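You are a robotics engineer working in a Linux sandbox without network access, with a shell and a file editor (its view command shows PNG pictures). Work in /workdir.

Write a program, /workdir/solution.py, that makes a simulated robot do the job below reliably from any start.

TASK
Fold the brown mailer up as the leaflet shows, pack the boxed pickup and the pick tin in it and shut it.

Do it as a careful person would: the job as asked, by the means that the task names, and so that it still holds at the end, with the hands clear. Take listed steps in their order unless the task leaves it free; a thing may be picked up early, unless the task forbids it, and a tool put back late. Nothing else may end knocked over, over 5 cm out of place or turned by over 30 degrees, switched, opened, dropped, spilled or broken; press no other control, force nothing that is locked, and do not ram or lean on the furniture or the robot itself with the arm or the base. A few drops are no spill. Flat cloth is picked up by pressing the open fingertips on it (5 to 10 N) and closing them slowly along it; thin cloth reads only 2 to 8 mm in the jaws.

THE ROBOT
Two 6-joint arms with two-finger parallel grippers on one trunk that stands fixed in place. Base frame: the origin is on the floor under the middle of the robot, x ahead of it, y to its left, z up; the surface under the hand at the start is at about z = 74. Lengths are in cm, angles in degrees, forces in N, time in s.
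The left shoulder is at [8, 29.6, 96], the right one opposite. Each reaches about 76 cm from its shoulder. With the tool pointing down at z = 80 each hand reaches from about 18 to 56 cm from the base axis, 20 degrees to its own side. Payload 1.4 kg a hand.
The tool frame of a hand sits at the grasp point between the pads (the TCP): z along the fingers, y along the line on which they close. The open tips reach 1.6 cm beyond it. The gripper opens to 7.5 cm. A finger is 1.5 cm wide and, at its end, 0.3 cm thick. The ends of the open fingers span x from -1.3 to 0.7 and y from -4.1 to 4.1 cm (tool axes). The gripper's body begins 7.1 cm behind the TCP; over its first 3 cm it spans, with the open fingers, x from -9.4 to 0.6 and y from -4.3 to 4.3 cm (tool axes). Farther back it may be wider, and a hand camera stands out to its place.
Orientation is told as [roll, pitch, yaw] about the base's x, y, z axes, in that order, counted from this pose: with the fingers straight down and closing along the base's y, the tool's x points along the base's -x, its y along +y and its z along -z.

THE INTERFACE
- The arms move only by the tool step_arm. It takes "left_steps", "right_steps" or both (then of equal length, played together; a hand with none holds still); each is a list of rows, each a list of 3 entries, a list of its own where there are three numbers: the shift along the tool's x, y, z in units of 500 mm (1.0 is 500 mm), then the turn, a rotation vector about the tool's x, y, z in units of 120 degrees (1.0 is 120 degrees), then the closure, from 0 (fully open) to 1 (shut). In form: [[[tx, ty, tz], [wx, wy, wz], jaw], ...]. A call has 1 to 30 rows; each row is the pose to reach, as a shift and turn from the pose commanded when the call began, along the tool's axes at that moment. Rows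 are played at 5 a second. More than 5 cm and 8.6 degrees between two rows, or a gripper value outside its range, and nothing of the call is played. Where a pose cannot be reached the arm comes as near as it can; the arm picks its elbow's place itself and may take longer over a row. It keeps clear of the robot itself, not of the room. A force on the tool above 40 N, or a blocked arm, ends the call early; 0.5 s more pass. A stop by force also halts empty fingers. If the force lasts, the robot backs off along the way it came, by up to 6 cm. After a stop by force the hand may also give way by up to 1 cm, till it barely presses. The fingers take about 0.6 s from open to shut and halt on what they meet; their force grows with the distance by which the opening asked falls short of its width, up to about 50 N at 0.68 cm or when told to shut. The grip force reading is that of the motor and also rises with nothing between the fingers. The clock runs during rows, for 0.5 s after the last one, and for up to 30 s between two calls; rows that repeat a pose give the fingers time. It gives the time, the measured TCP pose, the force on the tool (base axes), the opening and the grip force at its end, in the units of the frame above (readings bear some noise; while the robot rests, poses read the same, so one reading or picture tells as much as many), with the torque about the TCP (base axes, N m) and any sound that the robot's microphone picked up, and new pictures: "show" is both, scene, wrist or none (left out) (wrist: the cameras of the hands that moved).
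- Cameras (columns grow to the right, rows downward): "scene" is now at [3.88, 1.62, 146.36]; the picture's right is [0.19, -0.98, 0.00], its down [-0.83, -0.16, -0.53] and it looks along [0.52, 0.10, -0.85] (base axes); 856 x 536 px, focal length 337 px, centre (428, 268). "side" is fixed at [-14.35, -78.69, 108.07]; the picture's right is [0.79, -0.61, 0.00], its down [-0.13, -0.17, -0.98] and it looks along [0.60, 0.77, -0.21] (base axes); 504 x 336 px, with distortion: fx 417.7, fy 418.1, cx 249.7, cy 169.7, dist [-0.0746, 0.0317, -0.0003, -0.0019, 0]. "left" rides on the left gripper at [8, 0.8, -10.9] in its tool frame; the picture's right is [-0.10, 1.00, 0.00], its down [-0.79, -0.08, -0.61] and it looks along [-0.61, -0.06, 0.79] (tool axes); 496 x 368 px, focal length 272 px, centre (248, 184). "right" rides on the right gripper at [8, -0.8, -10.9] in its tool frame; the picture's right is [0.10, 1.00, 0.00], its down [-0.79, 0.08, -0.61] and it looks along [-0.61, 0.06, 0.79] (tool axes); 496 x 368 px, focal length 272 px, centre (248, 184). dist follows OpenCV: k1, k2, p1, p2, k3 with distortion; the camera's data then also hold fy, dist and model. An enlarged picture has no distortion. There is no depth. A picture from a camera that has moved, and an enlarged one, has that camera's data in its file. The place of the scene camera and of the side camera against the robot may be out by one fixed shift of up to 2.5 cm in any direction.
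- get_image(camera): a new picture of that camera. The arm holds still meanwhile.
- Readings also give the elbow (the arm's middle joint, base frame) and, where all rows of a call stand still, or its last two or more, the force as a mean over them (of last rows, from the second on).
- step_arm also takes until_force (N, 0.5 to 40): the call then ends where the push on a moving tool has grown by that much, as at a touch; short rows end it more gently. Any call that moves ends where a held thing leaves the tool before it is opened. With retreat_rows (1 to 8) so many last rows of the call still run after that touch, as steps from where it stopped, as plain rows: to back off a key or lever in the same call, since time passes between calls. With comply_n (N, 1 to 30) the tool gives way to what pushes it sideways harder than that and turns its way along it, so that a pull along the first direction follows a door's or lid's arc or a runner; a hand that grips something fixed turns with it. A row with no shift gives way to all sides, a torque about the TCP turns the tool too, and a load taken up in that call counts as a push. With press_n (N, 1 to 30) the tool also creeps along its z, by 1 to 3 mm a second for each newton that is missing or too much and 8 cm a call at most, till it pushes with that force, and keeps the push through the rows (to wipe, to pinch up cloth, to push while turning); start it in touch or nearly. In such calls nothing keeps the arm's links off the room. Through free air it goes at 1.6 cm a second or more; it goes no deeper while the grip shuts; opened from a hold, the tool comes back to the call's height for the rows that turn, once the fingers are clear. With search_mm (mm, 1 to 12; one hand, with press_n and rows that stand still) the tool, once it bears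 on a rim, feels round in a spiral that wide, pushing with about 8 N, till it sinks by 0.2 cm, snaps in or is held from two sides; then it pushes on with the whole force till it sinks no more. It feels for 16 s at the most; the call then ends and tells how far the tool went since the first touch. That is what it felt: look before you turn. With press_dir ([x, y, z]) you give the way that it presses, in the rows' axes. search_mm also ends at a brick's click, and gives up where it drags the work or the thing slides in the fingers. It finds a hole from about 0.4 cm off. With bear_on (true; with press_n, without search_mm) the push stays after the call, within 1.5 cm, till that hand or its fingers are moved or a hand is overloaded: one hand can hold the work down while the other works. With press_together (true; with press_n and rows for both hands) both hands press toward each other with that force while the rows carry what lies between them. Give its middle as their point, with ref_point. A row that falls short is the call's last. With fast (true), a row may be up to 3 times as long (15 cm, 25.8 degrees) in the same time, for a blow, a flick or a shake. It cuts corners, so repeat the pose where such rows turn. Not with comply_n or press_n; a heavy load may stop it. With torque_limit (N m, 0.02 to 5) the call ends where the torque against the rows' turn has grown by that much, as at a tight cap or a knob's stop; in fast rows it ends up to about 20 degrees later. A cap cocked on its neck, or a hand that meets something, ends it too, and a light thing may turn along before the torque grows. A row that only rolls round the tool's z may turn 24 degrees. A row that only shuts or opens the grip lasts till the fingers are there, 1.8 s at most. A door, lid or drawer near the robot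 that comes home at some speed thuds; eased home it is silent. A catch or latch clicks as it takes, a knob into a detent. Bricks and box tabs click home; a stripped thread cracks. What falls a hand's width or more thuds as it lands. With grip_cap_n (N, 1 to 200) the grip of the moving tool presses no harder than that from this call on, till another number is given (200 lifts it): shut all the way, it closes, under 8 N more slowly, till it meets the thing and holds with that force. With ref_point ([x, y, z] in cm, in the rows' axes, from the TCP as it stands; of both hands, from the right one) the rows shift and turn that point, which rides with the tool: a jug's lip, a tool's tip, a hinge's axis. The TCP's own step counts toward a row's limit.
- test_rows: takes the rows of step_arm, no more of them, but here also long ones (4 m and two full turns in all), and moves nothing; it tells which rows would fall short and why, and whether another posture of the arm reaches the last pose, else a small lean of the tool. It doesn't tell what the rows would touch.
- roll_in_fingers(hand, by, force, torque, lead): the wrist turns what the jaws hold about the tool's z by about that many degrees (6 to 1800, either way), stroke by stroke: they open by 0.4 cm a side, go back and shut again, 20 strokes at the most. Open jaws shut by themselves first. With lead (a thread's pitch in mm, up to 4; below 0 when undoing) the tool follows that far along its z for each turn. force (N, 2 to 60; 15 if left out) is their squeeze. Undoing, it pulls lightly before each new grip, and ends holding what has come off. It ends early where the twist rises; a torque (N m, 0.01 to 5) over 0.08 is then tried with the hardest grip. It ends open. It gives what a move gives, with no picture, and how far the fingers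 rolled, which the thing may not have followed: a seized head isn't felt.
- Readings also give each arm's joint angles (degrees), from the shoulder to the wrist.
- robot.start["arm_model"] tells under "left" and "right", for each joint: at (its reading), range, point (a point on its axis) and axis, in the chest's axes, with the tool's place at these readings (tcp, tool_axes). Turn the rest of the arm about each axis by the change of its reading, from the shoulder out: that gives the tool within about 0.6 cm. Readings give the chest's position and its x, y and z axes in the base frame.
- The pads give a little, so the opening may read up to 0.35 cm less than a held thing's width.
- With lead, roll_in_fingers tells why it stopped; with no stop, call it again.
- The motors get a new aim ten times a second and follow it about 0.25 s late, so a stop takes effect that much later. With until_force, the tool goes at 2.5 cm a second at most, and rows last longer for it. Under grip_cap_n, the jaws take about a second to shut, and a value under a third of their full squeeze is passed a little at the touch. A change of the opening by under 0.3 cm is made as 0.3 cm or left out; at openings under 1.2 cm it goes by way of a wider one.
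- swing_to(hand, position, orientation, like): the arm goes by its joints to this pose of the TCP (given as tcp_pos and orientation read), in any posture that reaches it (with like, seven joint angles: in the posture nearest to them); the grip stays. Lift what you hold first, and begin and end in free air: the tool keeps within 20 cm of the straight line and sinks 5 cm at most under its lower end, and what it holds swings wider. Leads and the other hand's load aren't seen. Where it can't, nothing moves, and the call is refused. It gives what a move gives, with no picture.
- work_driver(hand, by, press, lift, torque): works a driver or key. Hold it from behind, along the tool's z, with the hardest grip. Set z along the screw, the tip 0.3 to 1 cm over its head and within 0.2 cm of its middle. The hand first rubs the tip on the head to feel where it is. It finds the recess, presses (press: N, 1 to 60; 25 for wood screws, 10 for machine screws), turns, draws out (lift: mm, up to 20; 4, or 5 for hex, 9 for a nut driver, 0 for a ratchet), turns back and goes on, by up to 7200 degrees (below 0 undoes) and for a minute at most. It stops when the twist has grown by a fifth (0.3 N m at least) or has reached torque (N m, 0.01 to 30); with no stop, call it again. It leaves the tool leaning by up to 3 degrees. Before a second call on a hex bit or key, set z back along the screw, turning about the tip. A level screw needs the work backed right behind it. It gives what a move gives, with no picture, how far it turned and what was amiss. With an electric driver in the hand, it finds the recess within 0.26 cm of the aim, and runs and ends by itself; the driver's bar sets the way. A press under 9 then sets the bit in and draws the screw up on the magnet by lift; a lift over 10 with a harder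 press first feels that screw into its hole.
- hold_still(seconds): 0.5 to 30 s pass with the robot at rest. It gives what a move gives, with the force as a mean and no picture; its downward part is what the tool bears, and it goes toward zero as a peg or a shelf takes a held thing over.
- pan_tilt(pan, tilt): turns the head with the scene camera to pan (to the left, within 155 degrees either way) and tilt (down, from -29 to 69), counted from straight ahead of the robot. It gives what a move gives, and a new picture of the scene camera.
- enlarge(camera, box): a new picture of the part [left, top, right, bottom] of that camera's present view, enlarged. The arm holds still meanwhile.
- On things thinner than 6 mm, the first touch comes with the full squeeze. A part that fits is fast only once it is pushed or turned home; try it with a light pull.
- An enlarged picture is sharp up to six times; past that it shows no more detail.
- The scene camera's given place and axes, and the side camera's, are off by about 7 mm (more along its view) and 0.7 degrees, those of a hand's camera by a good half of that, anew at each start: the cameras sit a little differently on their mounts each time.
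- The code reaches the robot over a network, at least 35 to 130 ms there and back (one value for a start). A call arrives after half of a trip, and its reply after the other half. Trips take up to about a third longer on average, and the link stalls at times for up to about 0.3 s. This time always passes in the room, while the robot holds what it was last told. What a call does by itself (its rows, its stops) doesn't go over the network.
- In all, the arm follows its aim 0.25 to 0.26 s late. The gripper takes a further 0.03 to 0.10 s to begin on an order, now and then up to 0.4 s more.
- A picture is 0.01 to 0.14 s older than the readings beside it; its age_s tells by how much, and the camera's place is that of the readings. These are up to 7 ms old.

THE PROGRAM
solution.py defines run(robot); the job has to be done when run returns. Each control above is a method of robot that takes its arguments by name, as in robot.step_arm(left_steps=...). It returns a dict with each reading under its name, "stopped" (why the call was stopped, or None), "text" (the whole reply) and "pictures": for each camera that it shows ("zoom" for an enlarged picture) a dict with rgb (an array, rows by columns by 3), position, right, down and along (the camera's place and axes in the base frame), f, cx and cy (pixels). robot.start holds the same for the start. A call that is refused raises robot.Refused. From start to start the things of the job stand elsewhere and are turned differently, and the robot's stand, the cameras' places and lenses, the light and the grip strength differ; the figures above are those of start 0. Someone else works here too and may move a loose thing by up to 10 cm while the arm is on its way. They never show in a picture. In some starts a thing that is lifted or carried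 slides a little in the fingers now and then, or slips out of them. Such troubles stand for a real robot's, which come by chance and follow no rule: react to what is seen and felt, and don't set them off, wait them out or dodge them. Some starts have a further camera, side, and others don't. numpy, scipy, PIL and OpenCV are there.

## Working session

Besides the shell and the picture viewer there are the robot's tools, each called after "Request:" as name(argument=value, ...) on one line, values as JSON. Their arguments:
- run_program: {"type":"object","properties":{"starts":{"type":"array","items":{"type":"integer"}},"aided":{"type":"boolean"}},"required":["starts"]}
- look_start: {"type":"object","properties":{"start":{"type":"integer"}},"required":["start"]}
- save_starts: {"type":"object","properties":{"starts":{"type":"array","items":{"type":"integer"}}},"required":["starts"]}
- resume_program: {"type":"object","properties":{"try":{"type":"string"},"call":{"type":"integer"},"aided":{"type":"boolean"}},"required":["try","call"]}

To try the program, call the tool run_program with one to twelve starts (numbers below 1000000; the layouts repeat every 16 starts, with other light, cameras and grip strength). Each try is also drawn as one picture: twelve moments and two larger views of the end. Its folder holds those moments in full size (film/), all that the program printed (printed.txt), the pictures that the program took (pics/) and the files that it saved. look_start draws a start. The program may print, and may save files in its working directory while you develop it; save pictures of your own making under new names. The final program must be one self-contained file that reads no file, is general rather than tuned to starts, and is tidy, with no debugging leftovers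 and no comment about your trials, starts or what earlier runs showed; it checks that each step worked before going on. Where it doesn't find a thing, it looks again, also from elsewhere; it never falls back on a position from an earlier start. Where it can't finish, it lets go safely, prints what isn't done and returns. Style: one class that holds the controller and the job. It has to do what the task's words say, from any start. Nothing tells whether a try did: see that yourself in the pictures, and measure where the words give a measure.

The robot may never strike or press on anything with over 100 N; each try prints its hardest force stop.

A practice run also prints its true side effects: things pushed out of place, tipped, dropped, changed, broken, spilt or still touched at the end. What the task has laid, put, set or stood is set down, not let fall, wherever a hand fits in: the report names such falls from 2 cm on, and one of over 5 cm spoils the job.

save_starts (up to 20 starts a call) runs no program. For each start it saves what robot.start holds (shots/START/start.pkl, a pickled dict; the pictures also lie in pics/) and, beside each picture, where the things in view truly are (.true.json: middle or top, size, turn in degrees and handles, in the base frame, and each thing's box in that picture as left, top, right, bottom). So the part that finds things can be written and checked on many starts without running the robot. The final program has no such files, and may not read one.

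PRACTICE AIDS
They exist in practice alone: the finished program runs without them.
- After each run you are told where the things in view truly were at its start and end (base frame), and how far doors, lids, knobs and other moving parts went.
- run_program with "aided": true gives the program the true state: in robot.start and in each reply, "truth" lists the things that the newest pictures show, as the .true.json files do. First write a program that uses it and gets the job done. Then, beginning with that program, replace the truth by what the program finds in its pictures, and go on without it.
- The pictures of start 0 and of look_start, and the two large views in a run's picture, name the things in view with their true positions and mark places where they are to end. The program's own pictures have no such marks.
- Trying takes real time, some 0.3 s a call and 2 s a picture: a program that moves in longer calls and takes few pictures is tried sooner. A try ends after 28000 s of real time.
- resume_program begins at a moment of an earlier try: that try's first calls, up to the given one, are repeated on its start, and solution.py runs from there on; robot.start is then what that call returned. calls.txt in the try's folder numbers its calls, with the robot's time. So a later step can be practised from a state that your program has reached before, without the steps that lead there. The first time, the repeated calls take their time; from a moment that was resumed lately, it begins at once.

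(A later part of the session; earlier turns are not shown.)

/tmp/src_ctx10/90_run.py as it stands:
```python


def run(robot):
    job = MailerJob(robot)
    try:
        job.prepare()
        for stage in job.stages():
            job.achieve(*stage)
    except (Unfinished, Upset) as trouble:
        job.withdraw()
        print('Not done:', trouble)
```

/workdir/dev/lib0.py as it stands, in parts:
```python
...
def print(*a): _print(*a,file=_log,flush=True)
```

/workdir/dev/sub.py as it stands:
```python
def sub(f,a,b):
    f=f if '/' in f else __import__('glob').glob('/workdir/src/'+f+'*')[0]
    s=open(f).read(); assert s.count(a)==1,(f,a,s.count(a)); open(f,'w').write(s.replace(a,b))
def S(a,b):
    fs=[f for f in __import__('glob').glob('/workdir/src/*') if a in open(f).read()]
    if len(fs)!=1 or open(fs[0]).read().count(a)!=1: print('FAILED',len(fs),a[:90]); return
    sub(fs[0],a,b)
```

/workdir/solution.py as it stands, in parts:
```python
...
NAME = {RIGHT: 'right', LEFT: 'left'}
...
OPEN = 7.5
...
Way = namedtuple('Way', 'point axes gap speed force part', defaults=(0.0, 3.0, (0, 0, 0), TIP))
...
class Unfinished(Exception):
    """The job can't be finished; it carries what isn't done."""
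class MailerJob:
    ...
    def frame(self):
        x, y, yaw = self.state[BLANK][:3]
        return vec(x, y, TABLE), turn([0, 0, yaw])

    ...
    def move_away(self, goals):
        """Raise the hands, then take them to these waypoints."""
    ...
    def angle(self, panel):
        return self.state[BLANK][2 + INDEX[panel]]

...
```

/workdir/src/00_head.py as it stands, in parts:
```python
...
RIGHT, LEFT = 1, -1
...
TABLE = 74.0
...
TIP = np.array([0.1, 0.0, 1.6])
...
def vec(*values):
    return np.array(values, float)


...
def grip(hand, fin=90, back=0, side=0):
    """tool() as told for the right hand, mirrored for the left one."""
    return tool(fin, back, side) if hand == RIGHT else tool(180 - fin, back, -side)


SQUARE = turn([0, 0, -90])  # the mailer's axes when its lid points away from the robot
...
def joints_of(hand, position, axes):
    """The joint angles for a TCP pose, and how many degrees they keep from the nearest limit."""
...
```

```bash
cd /workdir && cat src/70_job.py src/90_run.py src/27_look.py
```

```text
    # ------------------------------------------------------------------ the job

    def withdraw(self):
        """Set down or let go what the hands hold, and draw them back along their fingers."""
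        for hand in list(self.carrying):
            with suppress(Upset):
                self.put_back(hand)
        self.carrying.clear()
        for hand in NAME:
            gap = min(OPEN, self.width(hand) + 1.5) if self.width(hand) > 0.15 else 0
            here = self.here(hand)._replace(gap=gap, speed=1.5)
            with suppress(Upset):
                self.go(hand, here, here, shifted(here, UP - 7 * here.axes[:, 2]))

    def achieve(self, task, done, step, argument, site=None, tries=4):
        """Do a step, with the mailer where that needs it, and look, until it is done."""
        for _ in range(tries):
            if done():
                return
            if site:
                self.bring_to(self.place_for(site, argument))
            try:
                step(argument)
            except Upset:
                self.withdraw()
            self.look()
        if not done():
            raise Unfinished(f'could not {task}')

    def prepare(self):
        self.survey()
        self.calibrate()
        self.stand_back()
        self.map_table(self.scene_view())
        self.lead = self.choose_lead()
        self.clear_table()
        self.bring_to(self.place_for(FOR_LID, self.lead))
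        self.calibrate()
        self.clear_table()
        self.look()

    def stages(self):
        """Each task in its turn: its words, its test, the step for it, its hand and the site that it needs."""
        lead, angle = self.lead, self.angle
        yield 'raise the back wall', lambda: angle('back') > 65, self.raise_back, lead, FOR_LID
        yield 'crease the back wall', lambda: angle('back') > 86, self.crease_back, lead, FOR_BACK
        yield ('stand the back wall upright', lambda: angle(('wing', lead)) < 6 and angle('back') + angle('lid') < 95,
               self.straighten_wing, lead, FOR_BACK)
        yield 'raise the front wall', lambda: angle('front') > FRONT_UP, self.raise_front, lead, FOR_BOX
        for hand in NAME:
            yield (f'splay the {NAME[hand]} front ear', lambda: angle(('front ear', hand)) < -5,
                   self.splay_ear, hand, FOR_BOX)
        yield ('crease the front wall', lambda: self.front_creased and angle('front') > 78,
               self.raise_front, lead, FOR_BOX)
        for hand in (lead, -lead):
            yield (f'fold the {NAME[hand]} ears in', lambda: all(angle(ear) > EAR_IN for ear in EARS if ear[1] == hand),
                   self.fold_ears, hand, FOR_EARS)
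        for hand in (lead, -lead):
            yield f'fold and lock the {NAME[hand]} side', lambda: hand in self.locked, self.fold_side, hand, FOR_SIDE
        for hand in NAME:
            yield f'pack the {ITEM[hand].name}', lambda: self.seen_inside(hand), self.pack, hand, FOR_BOX
        yield 'fold the tuck flap', lambda: angle('tuck') > 60, self.fold_tuck, RIGHT, FOR_BOX
        for hand in NAME:
            yield f'fold the {NAME[hand]} wing', lambda: angle(('wing', hand)) > 86, self.fold_wing, hand, FOR_BOX
        yield ('shut the lid', lambda: angle('lid') > 84 and not any(map(self.seen_inside, NAME)),
               self.shut_lid, RIGHT, FOR_BOX)

    def run(self):
        finished = 0
        try:
            self.prepare()
            for stage in self.stages():
                self.achieve(*stage)
                finished += 1
        except (Unfinished, Upset, ValueError, cv2.error) as trouble:
            self.withdraw()
            print(f'Stopped: {trouble}.')
            print('Not done:', ', '.join([task for task, *_ in self.stages()][finished:]))


def run(robot):
    MailerJob(robot).run()

    def expect(self, angles, spread=8):
        """Take these creases to have come to these angles, more or less."""
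        entries = [BLANK.start + 2 + INDEX[panel] for panel in angles]
        self.state[entries] = list(angles.values())
        self.loosen(entries, [spread] * len(entries))
        self.unsure |= set(angles)

    def mailer_view(self):
        corners = self.corners()
        return self.scene_view(np.vstack([corners - (4, 4, 0), corners + (4, 4, 0)]))

    def glance(self):
        """Check in mid step that the mailer lies where it lay, and note how it has crept."""
        view = self.mailer_view()
        if self.find_mailer(view, range(-30, 31, 5), 12)[1] > self.find_mailer(view, (-3, 0, 3), 2)[1] + 0.06:
            raise Upset('the mailer has moved')
        self.loosen(PLACE, (0.5, 0.5, 1.5))
        self.fit(view)

    def all_twists(self):
        """The turns that a wide search tries. A standing box looks much the same from behind."""
        return range(-80, 81, 5) if self.locked else range(0, 360, 5)

    def follow_mailer(self):
        """Find the mailer's place anew, farther afield if need be; returns the view that showed it."""
        view = self.mailer_view()
        place, score = self.find_mailer(view, range(-30, 31, 3), 14)
        if score < 0.45 or np.linalg.norm((place - self.state[PLACE])[:2]) > 4:
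            self.state[PLACE], _ = self.find_mailer(self.scene_view(), self.all_twists(), 20)
            view = self.mailer_view()
            place, _ = self.find_mailer(view, range(-9, 10, 3), 4)
        self.state[PLACE] = place
        self.loosen(PLACE, (0.7, 0.7, 2))
        return view

    def raised(self, hand, panel, angle):
        """How far a flap that a hand has just pried stays up."""
        self.expect({panel: angle})
        self.find_angles([self.wrist_view(hand), self.mailer_view()], [panel])
        return self.angle(panel)

    def study(self, view):
        """Add to a view what likeness() needs: at half size, the area that each pixel counts for the
        card (or against it, where the table shows); and the picture's slopes."""
        colours = self.colours(view)
        pixels = np.stack(np.mgrid[1:view['rgb'].shape[0]:2, 1:view['rgb'].shape[1]:2][::-1], -1)
        cells = cells_of(unproject(view, pixels, 0))
        plain = np.nan_to_num(np.minimum(sample(self.support, cells), sample(self.clearing, cells))) > 0
        area = (2 * np.linalg.norm(self.frame()[0] - view['eye']) / view['f']) ** 2
        view['card'] = area * (1.0 * (colours['card'][1::2, 1::2] & plain) - colours['table'][1::2, 1::2])
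        slopes = [cv2.Sobel(view['logs'][..., c], cv2.CV_32F, 1 - along, along) / 8 for c in (0, 2) for along in (0, 1)]
        known = cv2.blur((colours['card'] | colours['table']).astype(np.float32), (9, 9)) > 0.6
        view['slopes'] = np.where(known[..., None], np.stack(slopes, -1), np.nan).astype(np.float32)
        return view

    def likeness(self, views, blank):
        """How well a shape of the mailer explains the views, by its silhouette and its edges."""
        total, shape, outlines = 0.0, shape_of(blank), self.outlines(blank)
        offsets = np.arange(-3, 3.1)
        for view in views:
            total += view['card'][filled([project(view, points) / 2 for points in outlines], view['card'].shape)].sum()
            _, _, pixels, normals, _ = self.visible_edges(view, shape)
            if len(pixels):
                slopes = sample(view['slopes'], pixels[:, None] + offsets[:, None] * normals[:, None])
                slopes = slopes.reshape(len(pixels), -1, 2, 2)
                across = np.linalg.norm((slopes * normals[:, None, None]).sum(3), axis=2)
                total += 0.6 * np.nansum((np.minimum(across / 0.06, 1) * (1 - (offsets / 5) ** 2)).max(1) - 0.4)
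        return total

    def find_angles(self, views, panels):
        """Try angles for these panels, and places for the whole; keep the likeliest and fit them to each view."""
        views = [self.study(view) for view in views]
        blank, expected = self.state[BLANK].copy(), self.state[BLANK].copy()
        loose = sorted(2 + INDEX[panel] for panel in panels)

        def merit(trial):
            return self.likeness(views, trial) - np.sqrt(np.abs(trial - expected)[3:] + 4).sum()

        def improve(entries, options):
            trials = np.tile(blank, (len(options) + 1, 1))
            trials[1:, entries] = options
            blank[:] = max(trials, key=merit)

        for side in NAME:
            entries = [2 + INDEX[part, side] for part in ('outer', 'top', 'inner')]
            if entries[0] in loose:
                improve(entries, [(outer, fold / 3, fold * 2 / 3)
                                  for outer in range(0, 91, 15) for fold in range(0, 160, 20)])
        if {'lid', 'tuck'} <= set(panels):
            improve([0, 2 + INDEX['lid'], 2 + INDEX['tuck']],
                    [(blank[0] + shift, lid, tuck) for shift in (-3, -1.5, 0, 1.5)
                     for lid in range(0, 91, 10) for tuck in range(15, 106, 15)])
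        for panel in sorted(panels, key=INDEX.get):
            least, most = -48 if panel in EARS else -6, 90 if panel == 'lid' else 114
            improve([2 + INDEX[panel]], np.arange(least, most + 1, 6)[:, None])
        for step in (3, 1.5):
            for i in (0, 1, 2, *loose):
                improve([i], blank[i] + vec(-2, -1, 1, 2)[:, None] * step * (0.1, 0.1, 0.3, 1)[min(i, 3)])
        self.state[BLANK] = blank
        self.loosen(BLANK.start + np.array(loose, int), [3] * len(loose))
        return [self.fit(view) for view in views]

    def measure(self):
        """Park the hands and measure the mailer's place and creases; tells if the scene camera bears them out."""
        self.park()
        view = self.follow_mailer()
        if self.angle('back') > 5:
            self.unsure |= {'front', 'back', 'lid'}
        for hand in self.locked:
            self.unsure -= {'front', 'back', ('outer', hand), ('top', hand), ('inner', hand)}
        panels, self.unsure = self.unsure, set()
        return self.find_angles([view, *(self.wrist_view(hand) for hand in NAME)], panels)[0] > 0

    def seek_mailer(self, pan):
        """Turn the head and search the whole table for the mailer; returns how well the best place suits."""
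        self.stand_back()
        self.scene = self.call('pan_tilt', pan=pan, tilt=62)['pictures']['scene']
        self.state[PLACE[:2]] = 38, 0
        self.state[PLACE], score = self.find_mailer(self.view_of(self.scene), self.all_twists(), 36)
        return score

    def look(self):
        """Measure the mailer; if it doesn't look as it should, seek it afresh."""
        if self.measure():
            return
        for pan in PANS:
            self.seek_mailer(pan)
            self.unsure = set(PANELS) - {'floor'}
            if self.measure():
                return
        raise Unfinished('the mailer was not found again')
```

```bash
cd /workdir && cp -r src old/src_133 && cat dev/sub.py && cat > /tmp/t.py <<'E'
import sys; sys.path.insert(0,'/workdir')
exec(open('/workdir/src/00_head.py').read())
for aside,height,back in ((22,26,10),(22,25,20),(22,25,25),(22,24,20),(27,15,10)):
    out=[]
    for x in (35.5,38):
        for y in (-8,-4,0,4,8):
            ax=SQUARE@grip(RIGHT,168,back,0)
            p=vec(x,y-aside,TABLE+height)
            out.append(round(joints_of(RIGHT,p-ax@TIP,ax)[1]))
    print(aside,height,back,out)
E
python3 /tmp/t.py; cat src/40_fold.py | head -150
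```

```text
def sub(f,a,b):
    f=f if '/' in f else __import__('glob').glob('/workdir/src/'+f+'*')[0]
    s=open(f).read(); assert s.count(a)==1,(f,a,s.count(a)); open(f,'w').write(s.replace(a,b))
def S(a,b):
    fs=[f for f in __import__('glob').glob('/workdir/src/*') if a in open(f).read()]
    if len(fs)!=1 or open(fs[0]).read().count(a)!=1: print('FAILED',len(fs),a[:90]); return
    sub(fs[0],a,b)
22 26 10 [5, 7, 8, 8, 8, 5, 6, 6, 7, 6]
22 25 20 [8, 11, 14, 16, 18, 8, 11, 13, 15, 17]
22 25 25 [8, 12, 16, 19, 22, 8, 12, 15, 18, 20]
22 24 20 [11, 14, 16, 19, 20, 10, 13, 15, 17, 19]
27 15 10 [29, 30, 31, 32, 33, 28, 29, 30, 31, 32]

    # ------------------------------------------------------------------ folding

    def angle(self, panel):
        return self.state[BLANK][2 + INDEX[panel]]

    def place_of(self, panel, angles=()):
        """A panel's rotation and shift in the mailer's frame, with some creases set anew."""
        blank = np.r_[0, 0, 0, self.state[BLANK][3:]]
        for name, value in dict(angles).items():
            blank[2 + INDEX[name]] = value
        turns, shifts = shape_of(blank)
        return turns[INDEX[panel]], shifts[INDEX[panel]] - TABLE * UP

    def hold_down(self, hand, spot, axes, gap=0.0, force=16, height=11, brace=0):
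        """Press fingertips on flat card, lightly at first and then by what that felt like;
        brace is how hard they also pull it toward the front."""
        touch = vec(*spot, CARD + clearance(axes, gap) - 0.2)
        self.go(hand, self.at((*spot, height), axes, gap, 4.5), self.at(touch + 1.5 * UP, axes, gap),
                self.at(touch, axes, gap, 0.7), self.at(touch, axes, gap, 0.5, (0, 0, -10)))
        more = np.clip(force - 10, force - 3 - self.force(hand), 29 - self.force(hand))
        self.go(hand, self.at(touch, axes, gap, 0.5, (0, -brace, -10 - more)))
        self.glance()

    def lift_off(self, hand, height=11):
        point, axes = self.tip(hand)
        return [self.at(point + UP * 1.5, axes, self.gap[hand], 1),
                self.at((*point[:2], max(height, point[2] + 2)), axes, self.gap[hand])]

    def by_flap(self, flap, reach, height, side, speed, inward=0, down=0):
        """A waypoint for the shut fingers' leading corner, reach outward of a flap's crease."""
        crease, outward, lean = flap
        axes = lean(side)
        return self.at(crease + (reach + 0.3) * outward + (height + clearance(axes, 0)) * UP, axes, 0, speed,
                       -inward * outward - down * UP)

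    def pry_up(self, hand, flap, length, force=9, last=40):
        """Push on a flat flap's edge and raise it by friction, so that its crease sets a little."""
        self.go(hand, self.by_flap(flap, length + 0.7, 1.5, -5, 3),
                self.by_flap(flap, length + 0.7, -0.1, -5, 0.5, 0, 11),
                self.by_flap(flap, length - 0.4, -0.1, -5, 0.7, force, 11),
                self.by_flap(flap, length - 0.4, -0.1, -5, 0.25, force, 3))
        path = [self.by_flap(flap, (length - 0.4) * cos(angle), (length - 0.4) * sin(angle), -5, 0.4,
                             force * cos(angle), force * sin(angle) - 3) for angle in np.linspace(0, last, 5)[1:]]
        self.go(hand, *path, *path[-1:] * 3)
        self.go(hand, self.by_flap(flap, length + 1.5, length * sin(last), 10, 1))

    def slip_under(self, hand, flap, length):
        """Feel for the table beside a pried flap, and slide under the flap just clear of the table's friction."""
        self.go(hand, self.by_flap(flap, length + 1.2, 1.5, 40, 2), self.by_flap(flap, length + 1, 0, 40, 0.7),
                self.by_flap(flap, length + 1, 0, 40, 0.5, 0, 6))
        point, axes = self.tip(hand)
        wanted = point[2] + 0.47
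        height = wanted - clearance(axes, 0)
        self.go(hand, self.by_flap(flap, length + 1, height, 40, 0.5))
        height += wanted - self.tip(hand)[0][2]
        self.go(hand, self.by_flap(flap, length + 0.7, height, 40, 0.5),
                self.by_flap(flap, length - 1.6, height + 0.35, 52, 0.7))

    def riding(self, panel, point, axes, angles):
        """The pose in the mailer's frame of something that is fixed to a panel, told in flat coordinates."""
        turned, shift = self.place_of(panel, angles)
        return turned @ point + shift, turned @ axes

    def behind_lid(self, hand, angle, tilt=0, aside=7, speed=1.5, radius=6.2):
        """A waypoint for the shut fingers behind the lid, with the back wall at angle and the floor
        tilted up about the front crease. The lid's own crease gives a little."""
        lean = angle + tilt
        axes = grip(hand, 90, np.interp(lean, (0, 30, 90, 140), (10, 7, 2, -5)),
                    np.interp(lean, (45, 75, 110, 140, 150), (78, 65, 45, 33, 22)))
        lid = angle + np.interp(radius, (0, 6.2), (0, min(8, 0.3 * lean)))
        point = vec(hand * aside, 11.28 + 6.9 * cos(angle) + radius * cos(lid) + 0.4 * sin(lid),
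                    6.9 * sin(angle) + radius * sin(lid) - 0.4 * cos(lid))
        point = turn([tilt, 0, 0]) @ point + (0, -5.64, CARD / 2)
        return self.at(point, axes, 0, speed)

    def roll_up(self, flap, length, first, last, push=3):
        """Waypoints that raise a flap's lifted edge by friction and then push on its face."""
        crease, outward, lean = flap
        path = []
        for angle in np.linspace(first, last, 10):
            axes = lean(np.interp(angle, (25, 80), (8, 30)))
            along = cos(angle) * outward + sin(angle) * UP
            onward = cos(angle) * UP - sin(angle) * outward
            by_edge = (length * along + min(1.6, length * sin(angle) - 0.5) * axes[:, 2]
                       + 0.7 * axes[:, 1] * np.sign(axes[:, 1] @ outward))
            by_face = (length - 1.3) * along - 0.5 * onward
            point = by_edge + (by_face - by_edge) * np.interp(angle, (60, 90), (0, 1))
            force = 2.5 * onward - np.interp(angle, (10, 70), (push, 0)) * along
            path.append(self.at(crease + point + CARD / 2 * UP, axes, 0, 0.8, force))
        return path

    def behind_ear(self, hand, wall, angle, radius=3.9, speed=1.0, push=2.0):
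        """A waypoint for the shut fingers on the outer face of a standing wall's ear. They push low and rise,
        or the wall would lean in and dig the ear into the side."""
        toward = 1 if wall == 'front' else -1
        along, onward = vec(hand * cos(angle), toward * sin(angle), 0), vec(-hand * sin(angle), toward * cos(angle), 0)
        lean = 90 - self.angle(wall)
        height = max(1.2, 1.5 + radius * sin(min(angle, 90)) * sin(max(lean, 10)))
        point = vec(9 * hand, -toward * (5.64 + height * sin(lean)), height) + radius * along - 0.6 * onward
        if wall == 'back':
            axes = grip(hand, 90, np.interp(angle, (20, 75, 130), (5, 28, 42)), np.interp(angle, (75, 130), (60, 50)))
        else:
            axes = grip(hand, 180, 40, np.interp(angle, (30, 110), (-18, 0)))
        return self.at(point, axes, 0, speed, push * onward)

    def rolling(self, hand, outer, top, inner, radius, lean, gap):
        """A waypoint with the inner fingertip on a side's inner wall, when its creases stand at these angles."""
        def toward(angle):
            return vec(hand * cos(angle), 0, sin(angle))

        onward = toward(outer + top + inner + 90)
        point = (vec(9.33 * hand, 1.9, CARD / 2) + 6.9 * toward(outer) + 0.69 * toward(outer + top)
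                 + radius * toward(outer + top + inner) - 0.25 * onward + gap / 2 * toward(-lean))
        push = np.interp(top + inner, (40, 60, 145, 165), (0, 2, 2, 0))
        return self.at(point, grip(hand, 90, np.interp(outer, (6, 60), (15, 44)), lean), gap, 1, push * onward)

    def on_ear(self, hand, wall, angle, gap, above=0.0, speed=1.0):
        ear, toward = (wall + ' ear', hand), 1 if wall == 'back' else -1
        point, _ = self.riding(ear, vec(12 * hand, 9.8 * toward, 0), np.eye(3), {wall: angle, ear: 88})
        back = angle - 40 if wall == 'back' else 114 - max(angle, 76)
        return self.at(point + above * UP, grip(hand, 90, back, 0), gap, speed)

    def square_wall(self, hand, wall):
        """Take a wall by its ear, stand it up until the ear meets the floor, and ease it back a little.
        Leaning out, it would raise its ears against a side's top; leaning in, it would stand under that."""
        first = self.angle(wall)
        self.go(hand, self.on_ear(hand, wall, first, 3.5, 7, 4), self.on_ear(hand, wall, first, 3.5, 0, 1.5))
        self.shut(hand, self.on_ear(hand, wall, first, 0), 30)
        self.go(hand, *[self.on_ear(hand, wall, angle, 0, 0, 0.6) for angle in np.linspace(first, 97, 4)[1:]])
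        (point, axes), outward = self.tip(hand), 1 if wall == 'front' else -1
        crease, asked, eased = vec(0, -5.64 * outward, CARD / 2), 0, 0
        while eased < 3.4 and asked < 11:
            asked += 4.2 - eased
            swing = turn([outward * asked, 0, 0])
            self.go(hand, self.at(crease + swing @ (point - crease), swing @ axes, 0, 0.3))
            eased = outward * turn_of(self.tip(hand)[1] @ axes.T)[0]
        self.go(hand, *[self.at(*self.tip(hand), 3.5)] * 3, self.on_ear(hand, wall, 87, 3.5, 7, 2))
        self.expect({wall: 87})

    def astride(self, hand, height, gap, force=0, speed=0.6, lean=0):
        """A waypoint with the fingers on both faces of a side and the palm over its top."""
        point = (hand * (9.5 - max(gap, 1) / 2 - 4 * sin(min(lean, 0))), 1.9, height)
        return self.at(point, grip(hand, 90, 44, lean), gap, speed, -force * UP)._replace(part=PALM)

    def press_tabs(self, hand):
        """Close a rolled side. Its tabs drag on the floor, so the hand rolls outward, which lifts the inner
        finger. Then the palm presses on its top, and the jaws draw the tabs over their slots, until they click."""
        before = self.clicks
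        for height, gap, lean in ((2.7, 3.2, -6), (2.8, 2.6, -6), (2.9, 2.1, -3),
```

```bash
cd /workdir && cat > /tmp/e.py <<'E'
exec(open('/workdir/dev/sub.py').read())
S("""        origin, (aside, height) = self.frame()[0], (22, 26) if 'tuck' in self.unsure else (27, 15)
        self.move_away({hand: Way(vec(np.clip(origin[0] - 3, 30, 40), origin[1] - aside * hand, TABLE + height),
                                  SQUARE @ grip(hand, 168, 10, 0), OPEN, 4.5) for hand in NAME})""",
"""        origin, (aside, height, back) = self.frame()[0], (22, 25, 20) if 'tuck' in self.unsure else (27, 15, 10)
        self.move_away({hand: Way(vec(np.clip(origin[0] - 3, 30, 40), origin[1] - aside * hand, TABLE + height),
                                  SQUARE @ grip(hand, 168, back, 0), OPEN, 4.5) for hand in NAME})""")
S("""        elif self.angle('tuck') < 30 or self.angle('lid') < 12:""",
"""        elif self.angle('lid') < (30 if self.angle('tuck') < 30 else 12):""")
S("""        self.unsure.add('tuck')
        first = min(self.angle('lid'), 54) - 6""",
"""        if self.angle('tuck') < 40:
            raise Unfinished('the tuck flap has sprung back')
        self.unsure.add('tuck')
        first = min(self.angle('lid'), 54) - 6""")
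E
python3 /tmp/e.py; dev/final; awk 'length>120' solution.py | wc -l; python3 -c "import solution"; cp -r src old/src_134
```

```text
1741 solution.py
0
```

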